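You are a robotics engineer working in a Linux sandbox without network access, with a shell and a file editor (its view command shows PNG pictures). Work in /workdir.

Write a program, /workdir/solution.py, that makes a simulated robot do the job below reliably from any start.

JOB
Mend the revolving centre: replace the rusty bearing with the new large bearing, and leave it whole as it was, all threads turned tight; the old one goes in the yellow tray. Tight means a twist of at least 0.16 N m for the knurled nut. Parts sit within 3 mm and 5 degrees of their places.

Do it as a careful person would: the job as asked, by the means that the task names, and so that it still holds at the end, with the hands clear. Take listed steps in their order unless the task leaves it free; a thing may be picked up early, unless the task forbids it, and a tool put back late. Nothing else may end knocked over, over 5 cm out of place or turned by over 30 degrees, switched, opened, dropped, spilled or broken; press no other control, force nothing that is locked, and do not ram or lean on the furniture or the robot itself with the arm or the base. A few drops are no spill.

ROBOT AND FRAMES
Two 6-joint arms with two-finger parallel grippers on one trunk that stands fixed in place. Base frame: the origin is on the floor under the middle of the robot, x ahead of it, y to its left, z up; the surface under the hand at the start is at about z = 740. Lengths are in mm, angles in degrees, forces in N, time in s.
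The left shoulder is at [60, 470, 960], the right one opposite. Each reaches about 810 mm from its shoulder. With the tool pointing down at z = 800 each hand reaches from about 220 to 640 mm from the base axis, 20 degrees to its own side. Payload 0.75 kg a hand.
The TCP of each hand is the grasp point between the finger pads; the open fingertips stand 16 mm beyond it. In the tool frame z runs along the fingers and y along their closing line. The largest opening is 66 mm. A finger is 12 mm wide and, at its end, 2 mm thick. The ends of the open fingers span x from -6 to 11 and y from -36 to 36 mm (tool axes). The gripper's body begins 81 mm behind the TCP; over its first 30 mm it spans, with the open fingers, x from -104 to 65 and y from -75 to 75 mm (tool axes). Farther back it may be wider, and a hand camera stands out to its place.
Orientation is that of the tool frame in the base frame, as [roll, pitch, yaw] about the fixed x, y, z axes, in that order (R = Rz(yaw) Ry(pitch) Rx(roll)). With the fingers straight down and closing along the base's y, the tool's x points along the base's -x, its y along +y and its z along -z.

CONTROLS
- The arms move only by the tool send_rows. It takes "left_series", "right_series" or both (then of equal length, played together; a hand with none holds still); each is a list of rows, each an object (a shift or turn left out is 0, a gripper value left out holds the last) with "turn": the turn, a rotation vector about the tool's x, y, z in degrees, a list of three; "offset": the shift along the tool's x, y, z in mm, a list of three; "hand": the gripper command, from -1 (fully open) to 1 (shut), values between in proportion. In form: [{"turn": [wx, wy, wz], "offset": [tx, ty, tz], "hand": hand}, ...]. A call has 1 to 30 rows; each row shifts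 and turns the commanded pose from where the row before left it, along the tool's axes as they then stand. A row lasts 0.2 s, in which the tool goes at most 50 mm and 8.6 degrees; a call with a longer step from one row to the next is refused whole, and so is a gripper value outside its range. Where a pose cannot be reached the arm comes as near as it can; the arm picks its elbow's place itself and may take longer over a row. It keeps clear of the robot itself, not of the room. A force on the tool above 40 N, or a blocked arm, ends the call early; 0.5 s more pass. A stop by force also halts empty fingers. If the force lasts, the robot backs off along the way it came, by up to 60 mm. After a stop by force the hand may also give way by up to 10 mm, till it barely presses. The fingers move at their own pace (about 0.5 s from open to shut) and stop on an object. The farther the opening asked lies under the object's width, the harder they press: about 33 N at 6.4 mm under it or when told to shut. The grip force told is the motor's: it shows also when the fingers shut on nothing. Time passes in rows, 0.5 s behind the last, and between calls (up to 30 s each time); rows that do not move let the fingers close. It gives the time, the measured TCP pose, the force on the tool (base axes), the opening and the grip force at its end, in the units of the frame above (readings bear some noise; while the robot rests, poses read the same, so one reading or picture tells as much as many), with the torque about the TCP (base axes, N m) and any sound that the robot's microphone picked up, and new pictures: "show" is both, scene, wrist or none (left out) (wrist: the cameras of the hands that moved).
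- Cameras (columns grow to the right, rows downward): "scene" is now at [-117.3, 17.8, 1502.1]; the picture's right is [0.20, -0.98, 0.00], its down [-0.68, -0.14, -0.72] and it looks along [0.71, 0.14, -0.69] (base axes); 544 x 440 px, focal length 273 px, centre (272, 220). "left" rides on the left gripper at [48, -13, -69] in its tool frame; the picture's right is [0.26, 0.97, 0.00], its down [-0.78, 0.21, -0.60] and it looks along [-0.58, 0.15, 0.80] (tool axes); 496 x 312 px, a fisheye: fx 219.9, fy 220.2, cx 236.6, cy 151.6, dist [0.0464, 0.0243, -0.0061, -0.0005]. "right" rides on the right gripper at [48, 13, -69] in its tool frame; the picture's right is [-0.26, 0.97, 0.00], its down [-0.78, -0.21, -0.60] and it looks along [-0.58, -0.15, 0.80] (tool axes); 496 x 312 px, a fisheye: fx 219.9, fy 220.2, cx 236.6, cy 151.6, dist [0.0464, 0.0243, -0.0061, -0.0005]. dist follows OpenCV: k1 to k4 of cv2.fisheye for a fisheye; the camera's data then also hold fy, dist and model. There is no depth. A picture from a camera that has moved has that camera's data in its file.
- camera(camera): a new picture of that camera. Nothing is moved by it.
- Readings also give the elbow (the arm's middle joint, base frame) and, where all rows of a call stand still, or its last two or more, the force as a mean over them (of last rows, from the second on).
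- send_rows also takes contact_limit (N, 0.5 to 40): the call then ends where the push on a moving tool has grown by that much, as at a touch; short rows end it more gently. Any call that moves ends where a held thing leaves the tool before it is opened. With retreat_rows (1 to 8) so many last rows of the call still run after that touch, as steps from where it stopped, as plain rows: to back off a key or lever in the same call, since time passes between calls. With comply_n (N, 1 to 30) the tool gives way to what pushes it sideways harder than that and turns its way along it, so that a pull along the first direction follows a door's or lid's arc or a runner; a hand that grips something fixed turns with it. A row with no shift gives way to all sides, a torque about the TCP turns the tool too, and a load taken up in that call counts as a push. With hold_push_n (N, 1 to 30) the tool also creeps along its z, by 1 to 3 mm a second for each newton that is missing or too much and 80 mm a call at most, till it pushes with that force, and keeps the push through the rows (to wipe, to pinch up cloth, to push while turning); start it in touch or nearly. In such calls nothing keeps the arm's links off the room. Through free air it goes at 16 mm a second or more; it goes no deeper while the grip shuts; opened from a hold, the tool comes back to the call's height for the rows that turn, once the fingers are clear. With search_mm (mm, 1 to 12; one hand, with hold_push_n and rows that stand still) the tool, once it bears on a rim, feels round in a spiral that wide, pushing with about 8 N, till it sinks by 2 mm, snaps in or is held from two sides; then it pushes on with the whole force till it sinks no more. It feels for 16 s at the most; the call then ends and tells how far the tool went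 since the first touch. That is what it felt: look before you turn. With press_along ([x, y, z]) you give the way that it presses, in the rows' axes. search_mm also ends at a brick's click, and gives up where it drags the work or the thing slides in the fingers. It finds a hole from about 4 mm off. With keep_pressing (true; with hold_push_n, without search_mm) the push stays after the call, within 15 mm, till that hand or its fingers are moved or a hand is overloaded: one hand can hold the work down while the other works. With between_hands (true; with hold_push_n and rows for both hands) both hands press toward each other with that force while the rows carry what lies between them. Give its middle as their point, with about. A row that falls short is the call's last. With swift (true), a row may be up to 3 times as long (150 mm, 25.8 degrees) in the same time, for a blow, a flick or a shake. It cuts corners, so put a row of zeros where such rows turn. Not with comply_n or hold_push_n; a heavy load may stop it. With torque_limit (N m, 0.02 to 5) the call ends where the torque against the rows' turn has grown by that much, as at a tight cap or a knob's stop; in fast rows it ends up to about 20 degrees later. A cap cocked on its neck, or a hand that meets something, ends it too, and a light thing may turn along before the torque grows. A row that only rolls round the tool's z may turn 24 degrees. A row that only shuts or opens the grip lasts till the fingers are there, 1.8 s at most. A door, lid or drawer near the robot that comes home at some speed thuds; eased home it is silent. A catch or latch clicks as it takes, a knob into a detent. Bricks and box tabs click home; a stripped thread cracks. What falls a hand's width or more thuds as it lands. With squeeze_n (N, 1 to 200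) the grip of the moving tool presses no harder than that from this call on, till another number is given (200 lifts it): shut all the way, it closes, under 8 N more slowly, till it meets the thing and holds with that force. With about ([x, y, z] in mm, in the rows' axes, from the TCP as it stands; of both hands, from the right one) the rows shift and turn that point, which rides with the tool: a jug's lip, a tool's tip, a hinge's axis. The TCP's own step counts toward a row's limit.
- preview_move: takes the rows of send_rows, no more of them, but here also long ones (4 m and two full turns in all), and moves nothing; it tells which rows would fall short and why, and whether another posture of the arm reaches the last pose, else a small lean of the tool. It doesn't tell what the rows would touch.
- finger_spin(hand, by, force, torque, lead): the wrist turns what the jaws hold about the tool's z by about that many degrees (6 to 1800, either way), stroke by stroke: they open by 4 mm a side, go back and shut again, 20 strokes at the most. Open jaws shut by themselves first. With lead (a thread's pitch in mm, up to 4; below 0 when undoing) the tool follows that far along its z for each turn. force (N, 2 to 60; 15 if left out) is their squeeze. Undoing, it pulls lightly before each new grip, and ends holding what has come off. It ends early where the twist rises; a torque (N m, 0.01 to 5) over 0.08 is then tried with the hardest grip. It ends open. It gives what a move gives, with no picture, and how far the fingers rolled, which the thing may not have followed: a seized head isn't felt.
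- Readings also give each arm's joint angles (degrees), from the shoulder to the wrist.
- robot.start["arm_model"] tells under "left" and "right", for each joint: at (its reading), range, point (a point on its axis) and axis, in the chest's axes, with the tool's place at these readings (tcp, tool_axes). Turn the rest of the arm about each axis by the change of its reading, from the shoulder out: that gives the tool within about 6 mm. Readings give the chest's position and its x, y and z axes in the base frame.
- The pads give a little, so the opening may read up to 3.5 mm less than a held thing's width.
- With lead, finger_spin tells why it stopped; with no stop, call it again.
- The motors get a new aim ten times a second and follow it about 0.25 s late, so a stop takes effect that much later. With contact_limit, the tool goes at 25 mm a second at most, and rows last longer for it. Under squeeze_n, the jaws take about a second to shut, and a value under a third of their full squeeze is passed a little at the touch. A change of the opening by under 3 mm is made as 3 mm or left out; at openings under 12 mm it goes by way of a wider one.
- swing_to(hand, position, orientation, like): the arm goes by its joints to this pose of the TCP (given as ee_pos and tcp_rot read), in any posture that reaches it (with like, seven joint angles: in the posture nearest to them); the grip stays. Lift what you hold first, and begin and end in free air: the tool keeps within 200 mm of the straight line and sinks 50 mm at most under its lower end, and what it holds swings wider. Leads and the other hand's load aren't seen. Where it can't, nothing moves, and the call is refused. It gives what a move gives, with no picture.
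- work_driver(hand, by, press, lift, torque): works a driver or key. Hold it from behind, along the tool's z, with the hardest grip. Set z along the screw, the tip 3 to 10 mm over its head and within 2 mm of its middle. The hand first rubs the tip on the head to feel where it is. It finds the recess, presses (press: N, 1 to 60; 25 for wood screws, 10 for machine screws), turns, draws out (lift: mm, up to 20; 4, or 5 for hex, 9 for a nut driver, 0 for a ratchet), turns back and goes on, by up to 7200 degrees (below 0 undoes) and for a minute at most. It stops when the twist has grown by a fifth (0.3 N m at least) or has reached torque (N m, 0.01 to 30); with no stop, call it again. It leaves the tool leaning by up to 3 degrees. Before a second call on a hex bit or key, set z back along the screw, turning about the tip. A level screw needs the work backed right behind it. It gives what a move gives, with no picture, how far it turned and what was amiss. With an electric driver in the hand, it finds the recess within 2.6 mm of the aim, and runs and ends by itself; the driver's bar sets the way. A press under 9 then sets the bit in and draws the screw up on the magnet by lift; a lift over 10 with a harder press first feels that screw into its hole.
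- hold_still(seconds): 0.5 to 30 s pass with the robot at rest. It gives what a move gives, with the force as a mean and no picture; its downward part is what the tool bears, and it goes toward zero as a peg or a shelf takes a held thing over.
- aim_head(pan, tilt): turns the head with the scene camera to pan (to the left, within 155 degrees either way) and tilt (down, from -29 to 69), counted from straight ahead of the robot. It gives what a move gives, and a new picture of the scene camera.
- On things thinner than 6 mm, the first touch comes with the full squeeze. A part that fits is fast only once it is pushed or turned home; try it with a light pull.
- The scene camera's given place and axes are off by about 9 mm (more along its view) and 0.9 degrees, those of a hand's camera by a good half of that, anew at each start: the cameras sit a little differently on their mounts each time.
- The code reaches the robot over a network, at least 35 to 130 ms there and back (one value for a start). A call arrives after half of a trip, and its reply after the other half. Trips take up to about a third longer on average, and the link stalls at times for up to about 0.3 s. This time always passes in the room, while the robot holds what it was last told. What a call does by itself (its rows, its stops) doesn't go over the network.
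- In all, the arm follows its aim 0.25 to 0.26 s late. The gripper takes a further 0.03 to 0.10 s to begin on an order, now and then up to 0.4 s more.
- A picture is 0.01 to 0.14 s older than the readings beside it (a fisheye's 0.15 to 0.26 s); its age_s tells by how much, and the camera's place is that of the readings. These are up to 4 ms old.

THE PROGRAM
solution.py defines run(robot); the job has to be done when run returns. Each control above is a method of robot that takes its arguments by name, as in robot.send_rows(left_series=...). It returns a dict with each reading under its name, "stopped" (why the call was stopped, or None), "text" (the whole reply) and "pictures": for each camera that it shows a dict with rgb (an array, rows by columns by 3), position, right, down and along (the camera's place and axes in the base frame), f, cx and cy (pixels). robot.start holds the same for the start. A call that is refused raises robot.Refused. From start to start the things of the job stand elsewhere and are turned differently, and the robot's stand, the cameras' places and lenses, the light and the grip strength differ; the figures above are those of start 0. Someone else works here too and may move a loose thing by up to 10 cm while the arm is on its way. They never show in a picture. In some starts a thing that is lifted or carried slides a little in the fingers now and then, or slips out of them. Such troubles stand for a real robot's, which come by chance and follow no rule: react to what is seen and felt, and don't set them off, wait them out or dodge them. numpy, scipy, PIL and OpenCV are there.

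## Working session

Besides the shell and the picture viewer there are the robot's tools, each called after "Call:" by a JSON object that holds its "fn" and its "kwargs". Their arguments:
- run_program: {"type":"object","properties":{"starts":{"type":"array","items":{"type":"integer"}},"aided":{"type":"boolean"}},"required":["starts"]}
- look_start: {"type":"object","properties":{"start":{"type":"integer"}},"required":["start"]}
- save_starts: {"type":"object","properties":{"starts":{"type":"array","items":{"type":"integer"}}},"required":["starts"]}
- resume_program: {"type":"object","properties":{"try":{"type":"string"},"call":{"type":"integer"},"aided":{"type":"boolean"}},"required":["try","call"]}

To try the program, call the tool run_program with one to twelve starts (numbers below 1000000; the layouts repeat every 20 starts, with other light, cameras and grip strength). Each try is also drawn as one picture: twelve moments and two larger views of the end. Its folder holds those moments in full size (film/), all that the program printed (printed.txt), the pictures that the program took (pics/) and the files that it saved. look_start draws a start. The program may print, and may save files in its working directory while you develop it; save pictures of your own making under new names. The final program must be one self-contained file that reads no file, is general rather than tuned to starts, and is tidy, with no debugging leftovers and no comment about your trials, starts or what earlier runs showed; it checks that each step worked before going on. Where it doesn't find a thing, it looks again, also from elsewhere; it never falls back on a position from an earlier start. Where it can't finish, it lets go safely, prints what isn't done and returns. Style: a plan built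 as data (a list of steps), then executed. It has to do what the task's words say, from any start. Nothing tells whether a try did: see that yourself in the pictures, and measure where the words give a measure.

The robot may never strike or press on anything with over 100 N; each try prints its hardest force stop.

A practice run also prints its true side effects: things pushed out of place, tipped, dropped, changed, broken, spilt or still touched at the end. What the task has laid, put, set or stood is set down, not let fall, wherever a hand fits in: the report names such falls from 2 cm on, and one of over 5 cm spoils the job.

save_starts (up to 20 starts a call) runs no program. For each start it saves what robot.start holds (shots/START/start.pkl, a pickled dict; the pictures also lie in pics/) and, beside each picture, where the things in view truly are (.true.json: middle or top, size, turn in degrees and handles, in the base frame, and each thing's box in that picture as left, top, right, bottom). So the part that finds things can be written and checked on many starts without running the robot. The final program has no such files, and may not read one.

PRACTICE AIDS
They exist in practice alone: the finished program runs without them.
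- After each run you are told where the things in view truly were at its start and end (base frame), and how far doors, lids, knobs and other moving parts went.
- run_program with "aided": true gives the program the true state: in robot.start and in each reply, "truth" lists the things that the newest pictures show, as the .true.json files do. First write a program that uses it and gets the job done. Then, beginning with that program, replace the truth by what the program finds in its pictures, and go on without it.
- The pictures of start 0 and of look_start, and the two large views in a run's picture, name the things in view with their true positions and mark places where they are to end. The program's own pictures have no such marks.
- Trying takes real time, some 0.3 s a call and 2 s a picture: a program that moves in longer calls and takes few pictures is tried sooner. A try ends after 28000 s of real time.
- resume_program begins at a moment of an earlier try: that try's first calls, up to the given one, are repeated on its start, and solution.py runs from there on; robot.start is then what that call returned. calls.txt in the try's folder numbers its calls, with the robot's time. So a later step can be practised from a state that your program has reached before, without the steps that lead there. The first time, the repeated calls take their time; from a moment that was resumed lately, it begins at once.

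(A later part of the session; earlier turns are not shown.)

```bash
cd /workdir; sed -n 1,450p dev/job.py
```

```text
# ---------------------------------------------------------------- the job

AXIS = np.zeros(2)
OVER_SPINDLE = 178.0
HELD_SPREAD = spread_of(1.5, 0.4, 2.0, 0.7, 5.0, 0.01)
MOST_LEAN = 50
SWERVES = np.array(sorted(range(-150, 151, 5), key=abs))
STROKE = 240
TIGHT = 0.33
ATTEMPTS = 4

# Ways in which a fallen part may rest: its tilt, the headings to try, and how loosely these hold.
STANDING = [(0, [0], spread_of(3, 3, 0.5, 0.5, 0.5, 0.01))]
UPTURNED = [(180, [0], spread_of(3, 3, 0.5, 0.5, 0.5, 0.01))]
LYING = [(90, range(0, 360, 30), spread_of(0.6, 3, 3, 9, 1, 0.01))]
PROPPED = [(tilt, range(0, 360, 60), spread_of(3, 3, 3, 9, 9, 0.01)) for tilt in (20, 45)]


@functools.lru_cache
def hand_points(arm, opening):
    """Points on the underside of the fingers, their rail, both cameras and the wrist."""
    fingers = [(x, side * (opening / 2 + y), z) for side in (1, -1)
               for z, xs, ys in ((16, (-5, 10), (0, 3)), (0, (-8, 12), (0, 10)), (-20, (-15, 0, 16), (3, 18)),
                                 (-45, (-22, 3, 28), (5, 17, 28))) for x in xs for y in ys]
    rail = [(x, y, z) for x, z in ((-20, -81), (0, -81), (20, -81), (20, -105)) for y in np.linspace(-76, 76, 12)]
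    camera = [(x, arm.mount[1, 3] + y, z) for y in (-12, 0, 12)
              for x, z in ((35, -95), (46, -78), (64, -80), (62, -100))]
    wrist = [(x, y, z) for y in (-21, -7, 7, 21) for x, z in
             ((26, -145), (26, -170), (26, -195), (-44, -95), (-66, -114), (-90, -106), (-112, -100), (-120, -122))]
    return np.array(fingers + rail + camera + wrist)


def grip_on(part, lean=0.0):
    """The part's frame in the tool's when it is well held."""
    rise = np.sin(np.radians(lean))
    if lean < MOST_LEAN:
        height, pad = max(part.tips + 4, 5 + 7 * rise), [(1.2 if part is NUT else 1.8) + 4 * rise, 0, 12]
    else:
        height, pad = np.clip(part.waist, 9.5 * (lean == MOST_LEAN), part.height - 9 * (lean > 120)), [3.5, 0, 11]
    return pose(pad) @ inverse(pose(height * UP, hand_axes(0, lean)))


def least_tilt(lean):
    """How a hand with that lean against a part's axis sets it down: standing, on its side or on its head."""
    return 90 * int(np.ceil((lean - MOST_LEAN) / 90))


def laid(part, lean):
    return part.resting(least_tilt(lean))


def span_for(part):
    return min(66.0, 2 * part.radius + 14)


def round_about(count):
    """A small shift off the axis, another one each time."""
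    return turn([0, 0, 137 * count])[:2, 0] * (0.9 + 0.2 * count)


class Job:
    def __init__(self, robot):
        self.robot = robot
        self.arms = [Arm(robot, side, pose(TABLE_HEIGHT * UP)) for side in ("left", "right")]
        self.glances = itertools.cycle([(0, 50), (14, 46), (-14, 54), (0, 40)])
        self.swerves = itertools.cycle([0, 20, -20])
        self.worker = self.busy = self.bench = self.lost = None

    # seeing

    def view(self, arm, target, distance, swerve=0.0, ahead=15.0):
        """A free pose from which the hand's camera sees a point from about that far, clear of the fingers."""
        way = np.array([-np.sin(np.radians(ahead)), 0, np.cos(np.radians(ahead))])
        for farther in range(0, 200, 15):
            for lean, aside in itertools.product((0, 18, -18), (0, 30, -30)):
                axes = hand_axes(arm.outward(target) + swerve + aside, lean)
                sight = arm.mount[:3, 3] * [1, 0, 1] + (distance + farther) * way
                goal = arm.lean_in(pose(target - axes @ sight, axes), target)
                if self.bench.clears(apply(goal, self.points(arm)), 18) and arm.at_ease(goal):
                    return goal
        raise Trouble("there is no room for a look")

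    def points(self, arm):
        points = hand_points(arm, arm.opening)
        if arm.held:
            rims = np.vstack([circle(radius, height, 8) for radius, height in arm.held.shape.profile])
            return np.vstack([points, apply(arm.hold, rims[:, :3])])
        return points

    def screens(self, arm):
        screens = [arm.finger_screen()]
        if arm.held:
            screens.append((arm.held.outline, inverse(arm.camera_in_tool()) @ arm.hold))
        return screens

    def column(self, arm, but=None):
        """The spindle and the parts on it, as screens."""
        camera = inverse(arm.camera())
        return [(SPINDLE, camera)] + [(part.outline, camera @ pose(foot * UP))
                                      for part, foot in self.bench.stack.items() if part is not but]

    def overlook(self):
        return Picture(self.robot.camera(camera="scene")["pictures"]["scene"])

    def look(self, arm):
        picture = arm.picture()
        arm.drift()
        shot(arm, picture)  #D
        return picture

    def see_stand(self, arm, picture):
        bodies = [(Plate(), self.bench.plate), (SPINDLE, pose())]
        whole = NUT in self.bench.stack and not arm.calibrated
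        bodies += [(part.shape if whole and part in (CONE, NUT) else part.outline, pose(foot * UP))
                   for part, foot in self.bench.stack.items()]
        return arm.learn(lambda state: inverse(arm.camera(state)), picture, bodies, self.screens(arm), 0.45).good

    def see_held(self, arm, picture):
        """Measures how the part sits in the fingers, and returns whether it is still held well."""
        part, camera = arm.held, inverse(arm.camera_in_tool())
        fit = Fit(picture, [(part.shape, pose())], [arm.finger_screen()] + self.column(arm))
        found = fit.solve(camera @ arm.hold, HELD_SPREAD, 4)
        if found.share < 0.55:
            found = max(found, fit.solve(camera @ arm.hold, 9 * HELD_SPREAD, 8), key=lambda other: other.share)
        FITS.append((fit, found))  #D
        say('    held %.2f' % found.share, found.step, 'truth', truth(arm.held, self.bench), 'est', (arm.camera() @ found.frame)[:3, 3], 'hold', (inverse(camera) @ found.frame)[:3, 3] - grip_on(part, arm.lean)[:3, 3])  #D
        if found.share < 0.38:
            return False
        arm.hold[:3, 3] = (inverse(camera) @ found.frame)[:3, 3]
        aside, _, out = arm.hold[:3, 3] - grip_on(part, arm.lean)[:3, 3]
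        return np.hypot(*found.step[3:5]) < 6 and -4 < aside < 4.5 and -5 < out < 4

    def see_on_spindle(self, arm, picture, part):
        """The height at which the part sits on the spindle, or None if it is not seen there."""
        camera, screens = inverse(arm.camera()), self.screens(arm) + self.column(arm, part)
        fit = Fit(picture, [(part.shape, pose())], screens)
        found = max((fit.solve(camera @ pose(height * UP), spread_of(0.7, 0.7, 2, 1, 1, 0.01))
                     for height in np.arange(part.seat, SPINDLE_TOP + 2, 4)),
                    key=lambda found: found.share * (found.weight > 15))
        foot = (arm.camera() @ found.frame)[:3, 3]
        view = PlanView(picture, arm.camera(), foot, 90, foot[2] + part.height, 1.0, screens[:2])
        FITS.append((fit, found))  #D
        say('    on spindle', part.name, '%.2f %.2f' % (found.share, view.middle_misfit(part.top)), foot, truth(part, self.bench))  #D
        return foot[2] if found.share > 0.45 and view.middle_misfit(part.top) < 0.55 else None

    def calibrate(self, arm):
        """Learns the arm's errors from views of the stand and of its own fingers."""
        seen = 0
        for swerve, distance, opening in ((0, 290, 66), (45, 225, 45), (-30, 225, 56), (20, 330, 66), (-50, 260, 45)):
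            arm.open_to(opening)
            self.travel(arm, self.view(arm, 50 * UP, distance, swerve, 22))
            picture = self.look(arm)
            arm.learn(lambda state: inverse(arm.camera_in_tool(state)), picture,
                      [(Fingers(arm.opening), pose())], (), 0.5)
            seen += self.see_stand(arm, picture)
            if seen == 3:
                break
        else:
            raise Trouble("the stand could not be measured")
        say('  calibrated', arm.side, arm.state)  #D
        arm.calibrated = True
        if arm is self.worker:
            self.bench.plate = level_frame(AXIS, 0, arm.unturn_stand()) @ self.bench.plate

    def misfits(self, arm, picture, part, middle, half):
        """A plan view round a place, and how unlike the part standing on the table each of its cells is."""
        view = PlanView(picture, arm.camera(), middle, half, part.height, 1.0, self.screens(arm))
        return view, view.rings(part.paint) + (self.bench.heights(view.grid, 0, self.bench.places) > 0)

    def doubt(self, arm, picture, part, misfit, place):
        """How doubtful it is that the part stands at about that place, and its foot there."""
        if misfit > 0.45:
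            return 1.0, None
        fit = Fit(picture, [(part.shape, pose())], self.screens(arm))
        rise = 0.4 if arm is self.worker else 2.5
        found = fit.solve(inverse(arm.camera()) @ level_frame(place, 0), spread_of(2, 2, rise, 0.4, 0.4, 0.01), 3)
        FITS.append((fit, found))  #D
        say('    scan', part.name, '%.2f %.2f' % (misfit, found.share), (arm.camera() @ found.frame)[:3, 3], truth(part, self.bench))  #D
        return misfit - 0.3 * found.share if found.share > part.crisp else 1.0, (arm.camera() @ found.frame)[:3, 3]

    def scan(self, arm, picture):
        """Notes where the loose parts in a picture stand now, and returns their feet."""
        sightings, seen = [], {}
        for part, last in self.bench.places.items():
            view, misfit = self.misfits(arm, picture, part, last, 135)
            near = view.within(25, last)
            for cells, most in ((misfit + ~near, 0.23), (misfit + near, 0.14)):
                doubt, foot = self.doubt(arm, picture, part, *view.best(cells))
                if doubt < most:
                    sightings.append((doubt, part, foot))
        eye = arm.camera()[:3, 3]
        for _, part, foot in sorted(sightings, key=lambda sighting: sighting[0]):
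            top = foot + part.height * UP
            if part not in seen and not any(other.outline.hides(np.array([top - spot]), eye - spot, 2)[0]
                                            for other, spot in seen.items()):
                seen[part] = foot
        self.bench.places.update({part: foot[:2] for part, foot in seen.items()})
        return seen

    def blob(self, arm, picture, part, place):
        """Where near a place the part seems to lie anyhow, or None."""
        view = PlanView(picture, arm.camera(), place, 100, 0.8 * part.height, 1.0, self.screens(arm))
        misfit = np.minimum(view.rings(part.paint), view.rings(part.patch) + 0.1)
        misfit, place = view.best(misfit + ~view.within(35, place) + (self.bench.heights(view.grid, 0, [part]) > 15))
        say('    blob', part.name, '%.2f' % misfit, place)  #D
        return place if misfit < 0.5 else None

    def see_anyhow(self, arm, picture, part, place, foot):
        """The frame of a part that may have fallen anyhow at a place, or None.

        foot is where the part seems to stand on the table, if it does.
        """
        camera, centre = inverse(arm.camera()), pose(part.height / 2 * UP)
        fit = Fit(picture, [(part.shape, inverse(centre))], self.screens(arm) + self.column(arm))
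        standing, least = None, part.crisp + 0.07
        if foot is not None:
            standing = pose(foot)
            least = max(least, fit.refine(camera @ standing @ centre, 0.01 * np.eye(6), np.zeros(6), [2])[3] + 0.07)
        if least > 0.8:
            return standing
        ground = self.bench.heights(place, 0, [part])
        crowded = self.bench.heights(place, part.radius + 4, [part]) > 0
        rests = STANDING + LYING + UPTURNED * (not part.reversible) + PROPPED * int(crowded)
        found = max((fit.solve(camera @ level_frame(place, ground, heading) @ part.resting(tilt) @ centre, spread, 2)
                     for tilt, headings, spread in rests for heading in headings),
                    key=lambda found: found.share * (found.weight > 20))
        frame = arm.camera() @ found.frame @ inverse(centre)
        FITS.append((fit, found))  #D
        say('    anyhow', part.name, '%.2f least %.2f' % (found.share, least), (frame @ centre)[:3, 3] - centre[:3, 3], 't%.0f' % tilt_of(frame), truth(part, self.bench))  #D
        if found.share < least or (foot is not None and tilt_of(frame) < 10 and frame[2, 3] < 6):
            return standing
        return frame

    def see_again(self, arm, part, frame):
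        """The part's frame as it is measured from just over it."""
        picture, camera = self.look(arm), inverse(arm.camera())
        fit = Fit(picture, [(part.shape, pose())], self.screens(arm) + self.column(arm))
        spread = spread_of(2, 2, 0.4 + tilt_of(frame) / 5 + (180 - tilt_of(arm.where)) / 20, 1, 1, 0.01)
        found = fit.solve(camera @ frame, np.minimum(spread, 9), 3)
        FITS.append((fit, found))  #D
        say('    again', part.name, '%.2f' % found.share, found.step, (arm.camera() @ found.frame @ pose(part.height / 2 * UP))[:3, 3] - part.height / 2 * UP, truth(part, self.bench))  #D
        if found.share < part.crisp - 0.05:
            raise Trouble(f"the {part.name} is no longer where it was")
        return pose((arm.camera() @ found.frame)[:3, 3], frame[:3, :3])

    def inspect(self, arm, part, place, fallen):
        """Looks at a place from close by, and returns the part's frame if it stands there, or lies fallen."""
        for _ in range(3):
            self.travel(arm, self.view(arm, np.r_[place, part.height], 140, next(self.swerves)))
            picture = self.look(arm)
            foot = self.scan(arm, picture).get(part)
            spot = foot[:2] if foot is not None else self.blob(arm, picture, part, place) if fallen else None
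            if spot is None:
                break
            if np.linalg.norm(spot - place) < (25 if foot is not None else 15):
                return self.see_anyhow(arm, picture, part, spot, foot)
            place = spot
        return None

    def suspects(self, part, last):
        """Places where a lost part may lie: where the head sees something new, then where it cannot see."""
        self.withdraw()
        hidden = [turn([0, 0, angle])[:2, 0] * off for off in (70, 130) for angle in (0, 45, -45)]
        places = np.array([*self.bench.changes(self.overlook(), part)[:10], last, *hidden])
        return places[self.bench.heights(places, 0, self.bench.places) < 30]

    def search(self, arm, part):
        """The part's frame: looks where it was last seen, then wherever else it may be."""
        last = self.bench.places[part]
        frame = self.inspect(self.use(arm), part, last, False)
        for place in self.suspects(part, last) if frame is None else ():
            say('    search', part.name, place, truth(part, self.bench))  #D
            self.bench.places[part] = place
            nearest = min(self.arms, key=lambda other: other.distance(place) - 150 * (other is arm))
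            frame = self.inspect(self.use(nearest), part, place, True)
            if frame is not None:
                break
        if frame is None:
            self.bench.places[part] = last
            raise Trouble(f"the {part.name} is not to be found")
        self.bench.places[part] = apply(frame, part.height / 2 * UP)[:2]
        return frame

    def find(self, arm, part):
        """The foot of a part on the table, which is stood up there first if it has fallen awkwardly."""
        for _ in range(5):
            frame = self.search(arm, part)
            if tilt_of(frame) < 6 and frame[2, 3] < 5:
                return frame[:3, 3]
            self.pick_up_fallen(part, frame)
            self.park()
        raise Trouble(f"the {part.name} does not stand up")

    def strays(self, arm, place, level, ground):
        """Looks at the place for the held part from low down, and returns the cells that are not bare ground."""
        radius = arm.held.radius
        self.travel(arm, self.view(arm, np.r_[place, level], 120 + 2.5 * radius, ahead=6))
        picture = self.look(arm)
        self.scan(arm, picture)
        view = PlanView(picture, arm.camera(), place, 140, level, 2.0, self.screens(arm))
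        near = view.within(radius + 20, place) & (cv2.erode(view.seen.astype(np.uint8), np.ones((9, 9))) > 0)
        say('    strays', (near & ~ground(view)).sum(), near.sum())  #D
        return view.grid[near & ~ground(view)]

    def find_tray(self, arm):
        """Notes where the tray is now, and returns the picture that shows it."""
        for swerve, distance in ((0, 330), (40, 400), (-40, 400)):
            self.travel(arm, self.view(arm, self.bench.tray[:3, 3], distance, swerve, 10))
            picture = self.look(arm)
            tray = PlanView(picture, arm.camera(), self.bench.tray[:2, 3], 200, 20, 2, self.screens(arm)).tray()
            say('  tray', None if tray is None else tray[:2, 3], self.bench.tray[:2, 3])  #D
            if tray is not None:
                self.bench.tray = tray
                return picture
        raise Trouble("the tray is not to be found")

    # moving about

    def rest(self, arm):
        side = 1 if arm.side == "left" else -1
        goal = inverse(arm.stand) @ pose([310, 430 * side, 1040], hand_axes(0))
        if arm is self.busy:
            self.travel(arm, goal)
        else:
            arm.swing(goal)

    def use(self, arm):
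        """Lets the other arm withdraw, and makes this one ready."""
        if self.busy not in (None, arm):
            self.rest(self.busy)
        self.busy = arm
        if not arm.calibrated:
            self.calibrate(arm)
        return arm

    def travel(self, arm, goal):
        """Up, across over whatever stands between, and down to the goal."""
        points, start = self.points(arm), arm.where
        far = np.linalg.norm(goal[:2, 3] - start[:2, 3]) > 40
        for level in range(55 if far else 0, 300, 6):
            first, last = (arm.lean_in(shifted(end, max(0, level - apply(end, points)[:, 2].min()) * UP))
                           for end in (start, goal))
            if self.bench.clears(np.array([apply(frame, points) for frame in arm.arc(first, last, 12)]), 12):
                break
        else:
            raise Trouble("there is no clear way")
        if not arm.aim_known:
            self.go(arm, arm.line(start, first, 10))
            arm.swing(first)
            start = first
        up, down = (arm.line(a, b, pace) if np.linalg.norm(gap(a, b)[:3]) > 2 else []
                    for a, b, pace in ((start, first, 14), (last, goal, 15)))
        self.go(arm, up + arm.arc(first, last, 25) + down)

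    def go(self, arm, poses, **options):
        stopped = not arm.follow(poses, **options)
        self.check_grip(arm)
        if stopped:
            raise Trouble(f"the arm was stopped: {arm.reply['stopped']}")

    def go_to(self, arm, goal, pace, **options):
        self.go(arm, arm.line(arm.where, goal, pace), **options)

    # holding

    def grips(self, arm, part):
        return -5 < arm.opening - 2 * part.radius < 2.5

    def check_grip(self, arm):
        part = arm.held
        if part and not self.grips(arm, part):
            say('    GRIP', part.name, arm.opening, self.foot(arm))  #D
            self.bench.places[part] = self.foot(arm)[:2]
            self.lost, arm.held = part, None
            raise Trouble(f"the {part.name} has left the fingers")

    def grasp(self, arm, part, frame, lean=0):
        arm.shut()
        if not self.grips(arm, part):
            say('    MISS', part.name, arm.opening, truth(part, self.bench))  #D
            raise Trouble(f"the fingers missed the {part.name}")
        arm.held, arm.hold, arm.lean = part, inverse(arm.where) @ frame, lean
        arm.hold[1, 3] = 0.0
        self.bench.places.pop(part, None)
        self.bench.stack.pop(part, None)

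    def release(self, arm):
        part, foot = arm.held, self.foot(arm)
        if self.on_spindle(arm):
            self.bench.stack[part] = max(foot[2], part.seat)
        else:
            self.bench.places[part] = apply(arm.where @ arm.hold, part.height / 2 * UP)[:2]
        arm.held = None
        arm.ease()
        arm.open_to(span_for(part))

    def foot(self, arm):
        return apply(arm.where, arm.hold[:3, 3])

    def on_spindle(self, arm):
        foot = self.foot(arm)
        return np.linalg.norm(foot[:2]) < 15 and foot[2] < SPINDLE_TOP + 3

    def holding(self, arm, place, height, heading):
        """The tool's pose that puts the held part's foot there."""
        return level_frame(place, height, heading) @ laid(arm.held, arm.lean) @ inverse(arm.hold)

    # choosing arms and spots; a carrier is an arm with the lean of its hand

    @property
    def upright(self):
        return self.worker, 0

    def fits(self, arm, part, goal, margin, skip=()):
        """Whether the hand, open round the part, clears the table and all else at a pose that is easy to reach."""
        hand = hand_points(arm, span_for(part))
        points = apply(goal, hand)
        return (np.all(points[:, 2] > np.where(hand[:, 2] < -30, 14, -1))
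                and self.bench.clears(points, margin, (part, *skip)) and arm.at_ease(goal))

    def heading_for(self, carrier, part, place, skip=(), least=6):
        """A heading with which the carrier takes or leaves the part at that place, or None.

        A part that is not left standing has to lie so that it can be turned further up from there.
        """
        arm, lean = carrier
        onward = least_tilt(lean) + MOST_LEAN - 90 if lean > MOST_LEAN else lean
        hands = [laid(part, lean) @ inverse(grip_on(part, each)) for each in {lean, onward}]
        goals = {heading: [level_frame(place, 0, heading) @ hand for hand in hands]
                 for heading in arm.outward(place) + SWERVES}
        headings = [heading for heading in goals if all(arm.reaches(goal, least / 3) for goal in goals[heading])]
        for margin, heading in itertools.product(range(15, least - 1, -3), headings):
            if all(self.fits(arm, part, goal, margin, skip) for goal in goals[heading]):
                return heading
        return None

    def carriers(self, part, place, skip=()):
        """The carriers that serve for the part at that place, the handiest first."""
        ways = [(self.upright, 6)] + [((arm, lean), least) for least, most in ((12, 33), (6, 45))
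                                      for lean in range(0, most + 1, 3) for arm in self.arms]
        return (carrier for carrier, least in ways if self.heading_for(carrier, part, place, skip, least) is not None)

    def hinders(self, part, place):
        """Whether the part, standing there, would be in the way of taking up another."""
        places = self.bench.places
        others = {other: spot for other, spot in places.items() if other is not part}
        near = [other for other, spot in others.items() if np.linalg.norm(spot - place) < 190]
        handiest = []
```

```bash
cd /workdir; sed -n 451,881p dev/job.py
```

```text
        for self.bench.places in (others, {**others, part: place}):
            handiest.append([next(self.carriers(other, others[other]), None) for other in near])
        self.bench.places = places
        return handiest[0] != handiest[1]

    def spot_for(self, part, *carriers):
        """A free spot that suits the carriers as well as the upright working hand, or None."""
        for place in self.bench.free_places(part, self.worker.shoulder):
            if (260 < self.worker.distance(place) < 565
                    and all(self.heading_for(carrier, part, place, (), 15) is not None
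                            for carrier in (*carriers, self.upright)) and not self.hinders(part, place)):
                return place
        return None

    # on the table

    def pick(self, carrier, part, frame):
        """Brings the open hand over the part, checks where it is, takes it and lifts it."""
        arm, lean = carrier
        hand = inverse(grip_on(part, lean))
        self.use(arm).open_to(span_for(part))
        self.travel(arm, shifted(frame @ hand, (part.height + 8) * UP))
        frame = self.see_again(arm, part, frame)
        self.go_to(arm, shifted(frame @ hand, 7 * UP), 6)
        arm.settle(frame @ hand, 1.0, 1.0)
        self.grasp(arm, part, frame, lean)
        say('  picked', part.name, arm.side, 'lean', lean, 'op', arm.opening, arm.hold[:3, 3])  #D
        self.go_to(arm, shifted(frame @ hand, 25 * UP), 6)

    def pick_up_fallen(self, part, frame):
        """Takes a part that rests anyhow, with a lean of the hand that lets it be turned up as far as may be."""
        frames = [frame] + [frame @ part.resting(180)] * part.reversible
        frames = [each @ level_frame(AXIS, 0, np.degrees(np.arctan2(each[2, 1], each[2, 0])) + spin)
                  for each in frames for spin in range(0, 360, 10)]
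        frames.sort(key=lambda each: abs(each[2, 1]))
        for leans in (range(0, 51, 10), (90, 80, 100, 70, 110, 60, 120, 140, 130), (180, 165, 150)):
            for margin, lean, arm in itertools.product((10, 5, 1.5), leans, self.arms):
                hand = inverse(grip_on(part, lean))
                each = next((each for each in frames
                             if arm.reaches(each @ hand, 2) and self.fits(arm, part, each @ hand, margin)), None)
                if each is not None and self.spot_for(part, (arm, lean)) is not None:
                    return self.pick((arm, lean), part, each)
        raise Trouble(f"no hand gets at the fallen {part.name}")

    def take(self, part, suits):
        """Picks the part up with the handiest carrier that suits, and returns that carrier, or None."""
        def suitable():
            return filter(suits, self.carriers(part, self.bench.places[part]))

        looked = []
        for _ in self.arms:
            arm = next((arm for arm, _ in suitable() if arm not in looked), None if looked else self.busy)
            if arm is None:
                break
            foot = self.find(arm, part)
            looked.append(arm)
            carrier = next((carrier for carrier in suitable() if carrier[0] is arm), None)
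            if carrier:
                self.pick(carrier, part, level_frame(foot, foot[2], self.heading_for(carrier, part, foot[:2])))
                return carrier
        return None

    def fetch(self, part):
        """Takes a part from the table, upright in the working hand, if need be by way of a better spot."""
        for _ in range(3):
            carrier = self.take(part, lambda way: way == self.upright or self.spot_for(part, way) is not None)
            if carrier == self.upright:
                return
            if carrier:
                self.park()
        raise Trouble(f"no hand gets at the {part.name}")

    def set_down(self, arm, place, level, heading):
        part = arm.held
        self.travel(arm, self.holding(arm, place, level + 20, heading))
        self.see_held(arm, self.look(arm))
        for depth in (4, 8):
            self.go_to(arm, self.holding(arm, place, level - depth, heading), 3)
            height = self.foot(arm)[2] - level - laid(part, arm.lean)[2, 3]
            if height > 3 - depth and not 2 < height < 6:
                break
        say('  down', part.name, self.foot(arm), level, depth, arm.force.round(0))  #D
        if height > 6:
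            self.bench.block(place)
            raise Trouble(f"something is in the way of the {part.name}")
        self.release(arm)
        self.go_to(arm, shifted(arm.where, (part.height + 10) * UP), 7)

    def park(self, *onward):
        """Stands the held part on a free spot, from which the onward carriers can take it."""
        arm = self.busy
        part, carrier = arm.held, (arm, arm.lean)
        for attempt in range(5):
            place = self.spot_for(part, carrier, *onward)
            if place is None:
                break
            strays = self.strays(arm, place, 0, PlanView.wooden)
            if len(strays) > 12 and attempt < 3:
                self.bench.block(strays.mean(0))
                continue
            heading = self.heading_for(carrier, part, place)
            if heading is not None and self.bench.heights(place, part.radius + 25) == 0:
                return self.set_down(arm, place, 0, heading)
        raise Trouble(f"there is no free spot for the {part.name}")

    def tray_heading(self, carrier, part):
        return self.heading_for(carrier, part, self.bench.tray[:2, 3], ["tray"])

    def lay_in_tray(self, arm, heading):
        part = arm.held
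        self.set_down(arm, self.bench.tray[:2, 3], TRAY_FLOOR, heading)
        place = self.bench.places[part]
        picture = self.find_tray(arm)
        view = PlanView(picture, arm.camera(), place, 200, TRAY_FLOOR + part.height, 1.0, self.screens(arm))
        inside = np.abs((view.grid - self.bench.tray[:2, 3]) @ self.bench.tray[:2, :2]) < TRAY_HALF - 15
        misfit, _ = view.best(view.rings(part.top) + ~inside.all(-1))
        say('  in tray %.2f' % misfit, _, truth(part, self.bench))  #D
        if misfit > 0.55:
            raise Trouble(f"the {part.name} is not seen in the tray")
        del self.bench.places[part]

    # on the spindle

    def at_axis(self, height, swerve=0.0, place=AXIS):
        """The working hand's pose that puts the held part on the spindle's axis."""
        return self.holding(self.worker, place, height, self.worker.outward(AXIS) + swerve)

    def check_spindle(self, part, swerve=0.0):
        """Looks down the spindle, notes how high the part sits on it, and returns whether it is seen there."""
        arm = self.use(self.worker)
        self.travel(arm, pose(OVER_SPINDLE * UP, hand_axes(arm.outward(AXIS) + swerve)))
        picture = self.look(arm)
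        if not self.see_stand(arm, picture):
            arm.calibrated = False
            raise Trouble("the stand is not where it was")
        height = self.see_on_spindle(arm, picture, part)
        if height is not None:
            self.bench.stack[part] = part.seat if height < part.seat + 2.5 else height
            self.bench.places.pop(part, None)
        return height is not None

    def straddle(self, part, swerve=0.0):
        """Brings the open fingers round a part on the spindle, and returns the part's frame."""
        arm = self.use(self.worker)
        arm.open_to(span_for(part))
        self.check_spindle(part, swerve)
        frame = level_frame(AXIS, self.bench.stack[part], arm.outward(AXIS) + swerve)
        goal = frame @ inverse(grip_on(part))
        self.go_to(arm, shifted(goal, 6 * UP), 8)
        arm.settle(goal)
        return frame

    def twist(self, start, end, place=AXIS):
        """Slides the held part from one height to another while turning it to and fro."""
        arm = self.worker
        arm.follow([self.at_axis(start + (end - start) * row / 12, 20 * (abs((row - 3) % 12 - 6) - 3), place)
                    for row in range(1, 13)], swift=True)
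        say('    twist %.1f->%.1f' % (start, end), np.round(place, 1), self.foot(arm), arm.force.round(0), arm.opening)  #D
        self.check_grip(arm)
        return self.foot(arm)[2]

    def work_up(self):
        """Twists the held part up and off the spindle."""
        arm = self.worker
        aim = height = self.foot(arm)[2]
        for _ in range(20):
            if height > arm.held.entry - 1:
                return self.go_to(arm, self.at_axis(SPINDLE_TOP + 15), 4)
            start, aim = aim, height + 14
            height = self.twist(start, aim)
        raise Trouble(f"the {arm.held.name} is stuck on the spindle")

    def line_up(self):
        """Brings the held part onto the spindle's axis, just over its first close fit."""
        arm = self.worker
        part = arm.held
        self.travel(arm, self.at_axis(SPINDLE_TOP + 18))
        picture = self.look(arm)
        if not self.see_held(arm, picture):
            raise Trouble(f"the {part.name} has shifted in the fingers")
        self.see_stand(arm, picture)
        arm.settle(self.at_axis(SPINDLE_TOP + 4), 1.0, 3.0)
        if part.entry < SPINDLE_TOP:
            self.go_to(arm, self.at_axis(part.entry), 3, shake=1.0)
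        arm.settle(self.at_axis(part.entry), 0.6, 2.0)

    def work_down(self, press):
        """Twists the held part down the spindle, feeling round where it meets a shoulder.

        With press it is twisted onto its seat, else it is only lowered the last bit.
        """
        arm = self.worker
        part = arm.held
        lowest = part.seat + (-9 if press else 7)
        aim = height = self.foot(arm)[2]
        stalls = 0
        while height > part.seat + (14 if not press else 2 if stalls else -0.3):
            guided = height < part.entry - 9
            if stalls == (3 if guided and part not in BEARINGS else 9):
                raise Trouble(f"the {part.name} does not go down")
            start, aim = aim, max(height - (10 if guided else 6) - min(stalls, 3), lowest)
            before, height = height, self.twist(start, aim, AXIS if guided or stalls < 2 else round_about(stalls))
            stalls = stalls + 1 if before - height < 0.7 else 0
        if not press:
            self.go_to(arm, self.at_axis(part.seat + 2), 2)
            say('    sunk', self.foot(arm), arm.force.round(0), arm.opening)  #D

    # the nut

    def grip_nut(self, swerve):
        """Rolls the open hand to one side, takes the nut there, and returns the height of its foot."""
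        arm = self.worker
        if arm.held:
            self.release(arm)
        frame = level_frame(AXIS, self.bench.stack[NUT], arm.outward(AXIS) + swerve)
        goal = frame @ inverse(grip_on(NUT))
        arm.roll((arm.posture(goal)[5] - arm.aim[5]) * arm.roll_sign)
        off = apply(goal, arm.pivot) - apply(arm.where, arm.pivot)
        if np.hypot(*off[:2]) > 1.5 or abs(off[2]) > 1.8:
            arm.settle(goal)
        self.grasp(arm, NUT, frame)
        if not self.see_held(arm, self.look(arm)):
            raise Trouble("the nut sits badly in the fingers")
        return self.foot(arm)[2]

    def turn_nut(self, angle, pace=24.0, **options):
        """Turns the held nut clockwise, and returns whether the turn was stopped."""
        arm = self.worker
        stopped = arm.roll(angle, pace, **options)["stopped"]
        say('    turn %.0f' % angle, self.foot(arm), arm.opening, arm.force.round(0), 'M', arm.moment[2], 'j6 %.1f' % arm.joints[5], bool(stopped))  #D
        self.check_grip(arm)
        return bool(stopped)

    def nut_lifts(self):
        """Pulls a little harder each time, till the held nut follows or is felt to be fast."""
        arm = self.worker
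        start = arm.where
        for rise in (4, 7, 10, 13):
            self.go_to(arm, shifted(start, rise * UP), 3)
            say('    pull', self.foot(arm), arm.force.round(0))  #D
            if self.foot(arm)[2] > THREAD_START + 2.5:
                return True
            if arm.force[2] < -7:
                break
        return False

    def unscrew(self):
        arm = self.worker
        self.straddle(NUT, -STROKE / 2)
        for _ in range(18):
            height = self.grip_nut(-STROKE / 2)
            self.turn_nut(-STROKE)
            if height > THREAD_START - 2.5 and self.nut_lifts():
                return self.go_to(arm, shifted(arm.where, (SPINDLE_TOP + 15 - self.foot(arm)[2]) * UP), 4)
        raise Trouble("the nut does not come off")

    def start_nut(self):
        """Lowers the held nut over the spindle's end onto the start of the thread."""
        arm = self.worker
        for attempt in range(8):
            place = round_about(attempt) if attempt else AXIS
            if attempt:
                arm.settle(self.at_axis(NUT.entry, place=place), 0.6, 2.0)
            self.go_to(arm, self.at_axis(THREAD_START - 3, place=place), 1.2, shake=1.0)
            say('    start', self.foot(arm), arm.force.round(0), arm.opening)  #D
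            if self.foot(arm)[2] < THREAD_START + 2.5:
                return
        raise Trouble("the nut does not go onto the spindle")

    def tighten(self):
        """Turns the nut on in small steps, and returns whether it has become tight within this stroke."""
        arm = self.worker
        while arm.joints[5] * arm.roll_sign < STROKE / 2 + 30:
            self.turn_nut(5, 5)
            if abs(arm.moment[2]) > TIGHT:
                return True
        return False

    def screw_down(self):
        arm = self.worker
        for _ in range(18):
            height = self.grip_nut(STROKE / 2)
            self.go_to(arm, shifted(arm.where, -(4 if height > THREAD_START - 2 else 1) * UP), 2)
            if self.turn_nut(STROKE, 24 if height > NUT.seat + 2.5 else 8, torque_limit=0.15) and self.tighten():
                return
        raise Trouble("the nut does not get tight")

    # steps

    def survey(self):
        for arm in self.arms:
            self.rest(arm)
        pan, tilt = next(self.glances)
        self.robot.aim_head(pan=pan, tilt=tilt)
        self.bench = Bench(self.overlook())
        for arm in self.arms:
            arm.expect(self.bench.frame)
        self.arms.sort(key=lambda arm: arm.distance(AXIS))
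        self.worker = self.arms[0]
        self.use(self.worker)

    def take_off(self, part):
        if part is NUT:
            return self.unscrew()
        self.grasp(self.worker, part, self.straddle(part))
        say('  grasp', part.name, self.worker.opening, self.worker.hold[:3, 3])  #D
        self.work_up()

    def remove(self, part):
        if part in self.bench.stack:
            self.take_off(part)
            self.park()

    def discard(self, part):
        if part in self.bench.stack:
            arm, _ = next(self.carriers(part, self.bench.tray[:2, 3], ["tray"]), self.upright)
            self.find_tray(self.use(arm))
            self.take_off(part)
        for _ in range(4):
            if not self.busy.held and not self.take(part, lambda way: self.tray_heading(way, part) is not None):
                self.fetch(part)
            arm = self.busy
            carrier = arm, arm.lean
            if (self.tray_heading(carrier, part) is not None
                    and len(self.strays(arm, self.bench.tray[:2, 3], TRAY_FLOOR, PlanView.yellow)) > 40):
                self.find_tray(arm)
            heading = self.tray_heading(carrier, part)
            if heading is not None:
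                return self.lay_in_tray(arm, heading)
            onward = (way for way in self.carriers(part, self.bench.tray[:2, 3], ["tray"])
                      if self.spot_for(part, carrier, way) is not None)
            self.park(next(onward, carrier))
        raise Trouble("the tray is out of reach")

    def mount(self, part):
        arm, stack = self.worker, self.bench.stack
        if part not in stack:
            self.fetch(part)
            self.line_up()
            self.work_down(press=part in BEARINGS)
            self.release(arm)
        if self.check_spindle(part) and stack[part] == part.seat:
            return
        self.grasp(arm, part, self.straddle(part))
        self.work_down(press=True)
        self.release(arm)
        self.check_spindle(part)
        if stack[part] > part.seat + 4:
            raise Trouble(f"the {part.name} is not home")

    def fasten(self):
        if NUT in self.bench.stack:
            self.straddle(NUT, STROKE / 2)
        else:
            self.fetch(NUT)
            self.line_up()
            self.start_nut()
        self.screw_down()
        self.release(self.worker)
        self.check_spindle(NUT)
        if self.bench.stack[NUT] > NUT.seat + 2.5:
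            raise Trouble("the nut is not home")

    def withdraw(self):
        if self.busy:
            self.rest(self.busy)

    def recover(self):
        """Empties the hand safely, and finds out where a lost part has got to."""
        arm = self.busy
        if arm is None:
            return
        self.check_grip(arm)
        if arm.held and self.on_spindle(arm):
            if self.foot(arm)[2] < (THREAD_START + 2.5 if arm.held is NUT else arm.held.entry - 12):
                self.release(arm)
            else:
                self.work_up()
        if arm.held:
            return self.park()
        arm.ease()
        arm.open_to(arm.span)
        part, self.lost = self.lost, None
        if part and not (np.linalg.norm(self.bench.places[part]) < 40 and self.check_spindle(part)):
            self.find(self.busy, part)


PLAN = [
    ("find the centre, the new bearing and the tray", Job.survey),
    ("unscrew the knurled nut", Job.remove, NUT),
    ("take off the flanged collar", Job.remove, COLLAR),
    ("take off the cone head", Job.remove, CONE),
    ("take off the small bearing", Job.remove, SMALL),
    ("take off the brass spacer", Job.remove, SPACER),
    ("put the rusty bearing in the tray", Job.discard, RUSTY),
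    ("fit the new large bearing", Job.mount, LARGE),
    ("put back the brass spacer", Job.mount, SPACER),
    ("put back the small bearing", Job.mount, SMALL),
    ("put back the cone head", Job.mount, CONE),
    ("put back the flanged collar", Job.mount, COLLAR),
    ("screw the knurled nut tight", Job.fasten),
]


def worked(job, action, *things):
    try:
        action(job, *things)
        return True
    except (Trouble, job.robot.Refused) as trouble:
        print(f"{action.__name__}: {trouble}")
        say('TROUBLE', action.__name__, trouble)  #D
        return False


def carry_out(job, action, *things):
    for _ in range(ATTEMPTS):
        if worked(job, action, *things):
            return True
        any(worked(job, Job.recover) for _ in range(3))
    return False


def run(robot):
    job = Job(robot)
    for number, (title, *step) in enumerate(PLAN):
        if checkpoint(job, number, title): continue  #D
        if not carry_out(job, *step):
            print("not done:", "; ".join(title for title, *_ in PLAN[number:]))
            break
    carry_out(job, Job.withdraw)
    say('END t%.0f' % robot.clock)  #D
```

```bash
cd /workdir; cat dev/dbg.py; cat dev/mock.py; cat dev/ed.py dev/lib.py dev/build.sh dev/st.py; ls runs | tail -20
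```

```text
# ---- DEBUG
import pickle,os,copy,traceback,time
np.set_printoptions(precision=1,suppress=True,linewidth=170)
FITS=[];_last=[];_R=[None]
ALL={p.name:p for p in (RUSTY,LARGE,SMALL,SPACER,CONE,COLLAR,NUT)}
class Logged:
    def __init__(s,robot):
        s._r=robot;s.start=robot.start;s.Refused=robot.Refused;s.log=[];s.shots=[];s.n=0;s.truth={};s.marks={};s.resume=None;s.clock=0;s.C=None
        if robot.start['clock']>0.5:
            name,step=open('/workdir/dev/resume.txt').read().split()
            d=pickle.load(open('/workdir/runs/%s/log.pkl'%name,'rb'));s.start=d['start'];s.resume=(int(step),d['marks'][int(step)]);s.n=s.resume[1]['n'];s.marks={k:v for k,v in d['marks'].items() if k<int(step)}
        for t in s.start.get('truth') or []:
            if t['name'] in ('knurled nut','cone head'): s.C=t['centre']
        if s.resume: s.C=s.resume[1]['C']
    def __getattr__(s,name):
        def g(**k):
            hit=name=='send_rows' and fault(k)
            r=getattr(s._r,name)(**k);s.n+=1
            if hit: r['stopped']='injected slip'
            s.clock=r.get('clock',s.clock)
            if r.get('pictures'):
                s.truth={t['name']:t for t in r.get('truth') or []}
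                if s.C is None and 'knurled nut' in s.truth: s.C=s.truth['knurled nut']['centre']
            if 'sound' in r.get('text','').lower() or 'heard' in r.get('text','').lower(): say('    SOUND',[l for l in r['text'].split('\n') if 'sound' in l.lower() or 'heard' in l.lower()])
            s.log.append((s.n,name,k,{a:b for a,b in r.items() if a!='text'}));return r
        return g
    def save(s): pickle.dump(dict(log=s.log,shots=s.shots,start=s.start,marks=s.marks,C=s.C),open('log.pkl','wb'))
_job=[None];_rng=[None]
RATE=float(open('/workdir/dev/faults.txt').read()) if os.path.exists('/workdir/dev/faults.txt') else 0
def fault(k):
    job=_job[0];arm=job and job.busy
    if not RATE or not arm or not arm.held: return False
    if _rng[0] is None: _rng[0]=np.random.default_rng(int(abs(1000*sum(job.robot.start['left_ee_pos']+job.robot.start['left_joint angles'])+job.robot.start['pictures']['left']['rgb'].sum())))
    rows=k.get(arm.side+'_series') or []
    if len(rows)<3 or 'torque_limit' in k or not any(any(r.get('offset',[0])) for r in rows): return False
    low=job.on_spindle(arm) and job.foot(arm)[2]<arm.held.entry-6
    for i in range(len(rows)):
        if _rng[0].random()<(0.1 if low else 1)/RATE:
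            rows=[dict(r) for r in rows[:i+3]];rows[i]['hand']=float(np.clip(1-(arm.opening+7)/33.3,-1,1))
            k[arm.side+'_series']=rows+[{},{},{'hand':1.0},{},{}][:30-len(rows)] if len(rows)<=25 else rows[:i+1][-25:]+[{},{},{'hand':1.0},{},{}]
            if len(rows)>25: k[arm.side+'_series']=rows[:24]+[{'hand':rows[i]['hand']},{},{},{'hand':1.0},{},{}]
            say('    INJECT',arm.held.name,i,len(rows));return True
    return False
def truth(part,bench):
    R=_R[0];t=R.truth.get(part.name)
    return None if t is None or R.C is None else '%s t%d'%(np.array(t['centre'])-[R.C[0],R.C[1],740+part.height/2],t['tilt'])
def overlay(pic,fits,text=''):
    im=cv2.resize(pic.rgb,None,fx=2,fy=2,interpolation=cv2.INTER_CUBIC)
    for fit,found in fits:
        e=fit.visible(found.frame)
        if len(e)==0: continue
        uv,_=fit.pixels(found.frame,e);t,n,w=fit.match(found.frame,e,2);ok=(np.abs(((t-uv)*n).sum(1))<1)&(w>0)
        for p,o in zip(uv,ok): cv2.circle(im,(int((p[0]*2+.5)*16),int((p[1]*2+.5)*16)),14,(0,255,0) if o else (255,0,0),-1,cv2.LINE_AA,4)
        text+=' %.2f/%d'%(found.share,found.weight)
    cv2.putText(im,text,(250,18),0,.55,(255,255,255),3);cv2.putText(im,text,(250,18),0,.55,(0,0,0),1)
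    return im
def flush():
    if _last:
        n,p=_last.pop();cv2.imwrite('v%03d.jpg'%n,overlay(p,FITS,str(n))[:,:,::-1])
        _R[0].shots[-1]['shares']=[(type(f.bodies[0][0]).__name__,g.share,g.weight,g.step) for f,g in FITS]
    FITS.clear()
def shot(arm,picture):
    flush();R=_R[0]
    R.shots.append(dict(n=R.n,side=arm.side,cam=arm.camera(),tool=arm.where,opening=arm.opening,held=arm.held and arm.held.name,hold=copy.copy(arm.hold),truth=R.truth))
    _last.append((len(R.shots),picture));say('   v%d call %d t%.0f'%(len(R.shots),R.n,R.clock))
_log=open('log.txt','w')
def say(*a): print(*a,file=_log,flush=True)
def _pack(v):
    if isinstance(v,Part): return ('PART',v.name)
    if isinstance(v,dict): return {_pack(k):_pack(x) for k,x in v.items()}
    if isinstance(v,(list,set)): return type(v)(_pack(x) for x in v)
    return copy.deepcopy(v)
def _unpack(v):
    if isinstance(v,tuple) and len(v)==2 and isinstance(v[0],str) and v[0]=='PART': return ALL[v[1]]
    if isinstance(v,dict): return {_unpack(k):_unpack(x) for k,x in v.items()}
    if isinstance(v,(list,set)): return type(v)(_unpack(x) for x in v)
    return v
def checkpoint(job,number,title):
    R=_R[0];_job[0]=job
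    if R.resume:
        step,m=R.resume
        if number<step: return True
        if number==step:
            job.bench=Bench.__new__(Bench);job.bench.__dict__.update(_unpack(m['bench']))
            by={a.side:a for a in job.arms}
            for d in m['arms']: by[d['side']].__dict__.update(_unpack(d))
            job.arms=[by[d['side']] for d in m['arms']];job.worker=job.arms[0];job.busy=by[m['busy']]
    if number:
        R.marks[number]=dict(n=R.n,C=R.C,bench=_pack(job.bench.__dict__),busy=job.busy.side,arms=[_pack({k:v for k,v in a.__dict__.items() if k not in ('robot','reply')}) for a in job.arms])
    say('STEP',number,title,'call',R.n,'t%.0f'%R.clock,'cpu%.0f'%time.process_time(),job.busy.sag if job.busy else '')
    return False
def knock(job,part,tilt):
    global least_tilt
    arm=job.worker;keep=least_tilt
    frame=job.search(arm,part)
    for lean,t in ((50,90),(140,180))[:tilt//90]:
        fr=[frame@level_frame(AXIS,0,np.degrees(np.arctan2(frame[2,1],frame[2,0]))+s) for s in range(0,360,10)];fr.sort(key=lambda e:abs(e[2,1]))
        hand=inverse(grip_on(part,lean));least_tilt=lambda l:t if l==lean else keep(l)
        try:
            each=next(e for m in (10,5,2) for e in fr if arm.reaches(e@hand,2) and job.fits(arm,part,e@hand,m))
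            job.pick((arm,lean),part,each);r=job.release;got=[]
            job.release=lambda a:(got.append(a.where@a.hold),r(a))
            def hf(carrier,p,place,skip=(),least=6):
                if carrier[1]!=50 or tilt!=180: return Job.heading_for(job,carrier,p,place,skip,least)
                return next((h for h in arm.outward(place)+SWERVES if all(arm.reaches(g,5) and job.fits(arm,p,g,12) for g in [level_frame(place,0,h)@p.resting(90)@inverse(grip_on(p,l)) for l in (50,140)])),None)
            job.heading_for=hf;job.park();del job.release,job.heading_for
        except StopIteration: say('KNOCK impossible',part.name,t);return
        finally: least_tilt=keep
        frame=shifted(got[0],(part.resting(t)[2,3]-got[0][2,3])*UP);say('KNOCKED',part.name,t)
def stand(job,part):
    job.find(job.worker,part);say('STOOD',part.name,truth(part,job.bench))
_run=run
if os.path.exists('/workdir/dev/plan.txt'): PLAN=eval(open('/workdir/dev/plan.txt').read())
def run(robot):
    _R[0]=R=Logged(robot)
    try: _run(R)
    except Exception:
        say(traceback.format_exc());print(traceback.format_exc()[-400:])
    finally: flush();R.save()
import sys,os,pickle,glob,time
os.makedirs('/tmp/mock',exist_ok=True);os.chdir('/tmp/mock')
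exec(open('/workdir/solution.py').read())
class Mock:
    class Refused(Exception): pass
    def __init__(s,k,move=None):
        if k<30: s.start,a,s.scene=pickle.load(open(sorted(glob.glob('/workdir/runs/*_start%d/scene.pkl'%k))[-1],'rb'))
        else:
            d=pickle.load(open(sorted(glob.glob('/workdir/runs/01[5-7]_start%d/log.pkl'%k))[-1],'rb'));s.start=d['start'];s.scene=[r for n,name,kk,r in d['log'] if name=='camera'][0]
        s.start=dict(s.start,clock=0)
        s.A={side:Arm(s,side,pose()) for side in ('left','right')};s.op={'left':66,'right':66};s.width=0;s.t=0;s.emin=99
        s.cmd={side:a.nominal(a.joints) for side,a in s.A.items()}
    def reply(s):
        r=dict(stopped=None,clock=s.t,text='')
        for side,a in s.A.items():
            F=a.nominal(a.joints);r[side+'_joint angles']=np.insert(a.joints,2,0);r[side+'_ee_pos']=F[:3,3];r[side+'_tcp_rot']=Rotation.from_matrix(F[:3,:3]).as_euler('xyz',degrees=True)
            r[side+'_opening']=s.op[side];r[side+'_ft_force']=[0,0,0];r[side+'_moment']=[0,0,0]
        return r
    def send_rows(s,left_series=None,right_series=None,swift=False,**k):
        side='left' if left_series else 'right';a=s.A[side];rows=left_series or right_series;assert len(rows)<=30
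        q=a.joints+a.sag
        for row in rows:
            o,t=row.get('offset',[0,0,0]),row.get('turn',[0,0,0]);m=3 if swift else 1
            assert np.linalg.norm(o)<=50*m and (np.linalg.norm(t)<=8.6*m or (np.linalg.norm(t)<=24.001 and not any(o) and not any(t[:2])))
            q0=q;s.cmd[side]=s.cmd[side]@nudge(np.r_[o,t]);q=a.solve_nominal(s.cmd[side],q);s.t+=.2
            assert q is not None and (q>a.limits[:,0]).all() and (q<a.limits[:,1]+1).all(),(q,q0,row)
            s.emin=min(s.emin,q[2]);s.j5=min(getattr(s,'j5',999),q[4])
            if 'hand' in row: s.op[side]=max(33.3*(1-row['hand']),s.width if row['hand']==1 else 0)
        a.joints=q-a.sag;s.t+=.6;return s.reply()
    def swing_to(s,hand,position,orientation,like):
        a=s.A[hand];s.cmd[hand]=pose(position,Rotation.from_euler('xyz',orientation,degrees=True).as_matrix());a.joints=np.array(like)[JOINTS]-a.sag;return s.reply()
    def aim_head(s,**k): return s.reply()
    def camera(s,camera): return dict(pictures=s.scene['pictures'] if camera=='scene' else s.start['pictures'])
g0=Job.grasp
def grasp(s,arm,part,frame,*a,**k): M.width=2*part.radius-1.4;return g0(s,arm,part,frame,*a,**k)
Job.grasp=grasp;Job.see_stand=lambda *a,**k:True;Job.see_held=lambda *a,**k:True;Arm.learn=lambda *a:None;shot=lambda *a:None
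Job.see_on_spindle=lambda s,arm,pic,part:part.seat
Job.scan=lambda s,arm,*a,**k:{p:np.r_[x,0] for p,x in s.bench.places.items()};Job.see_anyhow=lambda s,arm,pic,part,place,foot:FALL.pop(part,pose(foot));Job.see_again=lambda s,arm,part,frame:frame;FALL={};Job.tighten=lambda s:True
Job.nut_lifts=lambda s:True;THREAD_START=126;tn=Job.turn_nut;Job.turn_nut=lambda s,*a,**k:tn(s,*a,**k) or True
def ft(s,arm): s.travel(arm,s.view(arm,s.bench.tray[:3,3],330,0,10))
def lit(s,arm,heading): part=arm.held;s.set_down(arm,s.bench.tray[:2,3],TRAY_FLOOR,heading);ft(s,arm);del s.bench.places[part]
Job.strays=lambda s,arm,place,level,g:s.travel(arm,s.view(arm,np.r_[place,level],120+2.5*arm.held.radius,ahead=6)) or [];Job.find_tray=ft;Job.lay_in_tray=lit
sd=Job.set_down
def set_down(s,arm,place,level,heading): ev.append('%s>%s%s'%(arm.held.name[:3],arm.side[0],place.round(0).astype(int)));return sd(s,arm,place,level,heading)
Job.set_down=set_down;pk=Job.pick
def pick(s,carrier,part,foot):
    pk(s,carrier,part,foot)
    if carrier!=s.upright: ev.append('PICK %s %s lean%d j45 %s'%(part.name[:3],carrier[0].side[0],carrier[1],carrier[0].joints[3:5].round()))
Job.pick=pick;b0=Bench.__init__
def binit(s,p):
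    b0(s,p);T={x['name']:x for x in M.start['truth']+M.scene['truth']};s.places[LARGE]=np.array(T['large bearing']['centre'][:2])-T['knurled nut']['centre'][:2]
Bench.__init__=binit

r0=Job.release
def rel(s,arm):
    f=arm.where@arm.hold;p=arm.held
    if tilt_of(f)>30: FALL[p]=shifted(f,(p.resting(tilt_of(f))[2,3]-f[2,3])*UP)
    r0(s,arm)
Job.release=rel
if sys.argv[1:2]==['fall']:
  rng=np.random.default_rng(1)
  for k in map(int,sys.argv[2:]):
    ev=[];M=Mock(k);job=Job(M);job.survey();job.remove(NUT);job.remove(COLLAR)
    for i in range(8):
        ev=[];t=time.time();part=(COLLAR,NUT)[i%4==3];tilt=(180,90,90,90)[i%4]
        while True:
            place=rng.uniform(-1,1,2)*[110,140]+[-70,60]
            if job.bench.heights(place,14,[part])==0 and job.bench.room[np.linalg.norm(job.bench.grid-place,axis=-1)<60].max()>30: break
        job.bench.places[part]=place;FALL[part]=level_frame(place,0,rng.uniform(0,360))@part.resting(tilt)
        try: job.find(job.worker,part)
        except Trouble as e: ev.append('FAIL '+str(e));FALL.clear();job.busy.held=None
        print(k,part.name[:3],tilt,place.round(),'cpu%.0f'%(time.time()-t),*ev,flush=True)
  sys.exit()
for k in map(int,sys.argv[1:]):
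    M=Mock(k);ev=[];t=time.time();run(M);print(k,'t%.0f cpu%.0f elbow%.0f j5 %.0f'%(M.t,time.time()-t,M.emin,M.j5),*ev,flush=True)
def edit(f,*pairs):
    s=open(f).read()
    for a,b in pairs:
        assert s.count(a)==1,(s.count(a),a)
        s=s.replace(a,b)
    open(f,'w').write(s)
def between(f,a,b,new):
    s=open(f).read();assert s.count(a)==1,(s.count(a),a)
    i=s.index(a);j=s.index(b,i+1);open(f,'w').write(s[:i]+new+s[j:])
import pickle,sys,glob,os,numpy as np,cv2
src=''.join(open('/workdir/dev/%s.py'%n).read() for n in ('core','bench','job'))
def say(*a): pass
FITS=[]
exec(src)
np.set_printoptions(precision=2,suppress=True,linewidth=170)
ALL={p.name:p for p in (RUSTY,LARGE,SMALL,SPACER,CONE,COLLAR,NUT)}
def load(run):
    d=pickle.load(open('/workdir/runs/%s/log.pkl'%run,'rb'));by={n:r for n,name,k,r in d['log']}
    out=[]
    for i,s in enumerate(d['shots']):
        s=dict(s);s['v']=i+1;s['pic']=Picture(by[s['n']]['pictures'][s['side']]);s['run']=run
        cam_in_tool=inverse(s['tool'])@s['cam'];s['screens']=[(Fingers(s['opening']),inverse(cam_in_tool))]
        if s['held']: s['screens'].append((ALL[s['held']].outline,inverse(cam_in_tool)@s['hold']))
        s['true']={n:(np.array(t['centre'])-[d['C'][0],d['C'][1],740+ALL[n].height/2],t['tilt']) for n,t in s['truth'].items() if n in ALL}
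        out.append(s)
    return d,out
#!/bin/bash
# build.sh dev | final
cd /workdir
if [ "$1" = final ]; then cat dev/core.py dev/bench.py dev/job.py | grep -v '#D$' > solution.py
else cat dev/core.py dev/bench.py dev/job.py dev/dbg.py > solution.py; fi
python3 -m py_compile solution.py; python3 -m pyflakes solution.py 2>/dev/null | head
import sys,glob,re,numpy as np
np.set_printoptions(precision=1,suppress=True,linewidth=170)
for d in sorted(glob.glob('/workdir/runs/%s_*'%sys.argv[1])):
    L=open(d+'/log.txt').read().split('\n')
    S=np.array([[float(x) for x in re.sub(r'[\[\]]',' ',l).split()[1:5]] for l in L if l.startswith('    settle')])
    xy=np.hypot(S[:,0],S[:,1])
    print(d[-11:],'n',len(S),'xy',np.percentile(xy,[50,90,100]),'z',np.percentile(abs(S[:,2]),[50,90,100]),'tries',np.bincount(S[:,3].astype(int))[1:],'trouble',sum('TROUBLE' in l for l in L),'sound',sum('SOUND' in l for l in L),[l for l in L if l.startswith('END')])
023_start84
023_start85
023_start86
023_start87
023_start88
023_start89
023_start90
023_start91
024_start100
024_start104
024_start109
024_start112
025_start100
025_start104
025_start109
025_start112
026_start100
026_start104
026_start109
026_start112
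```

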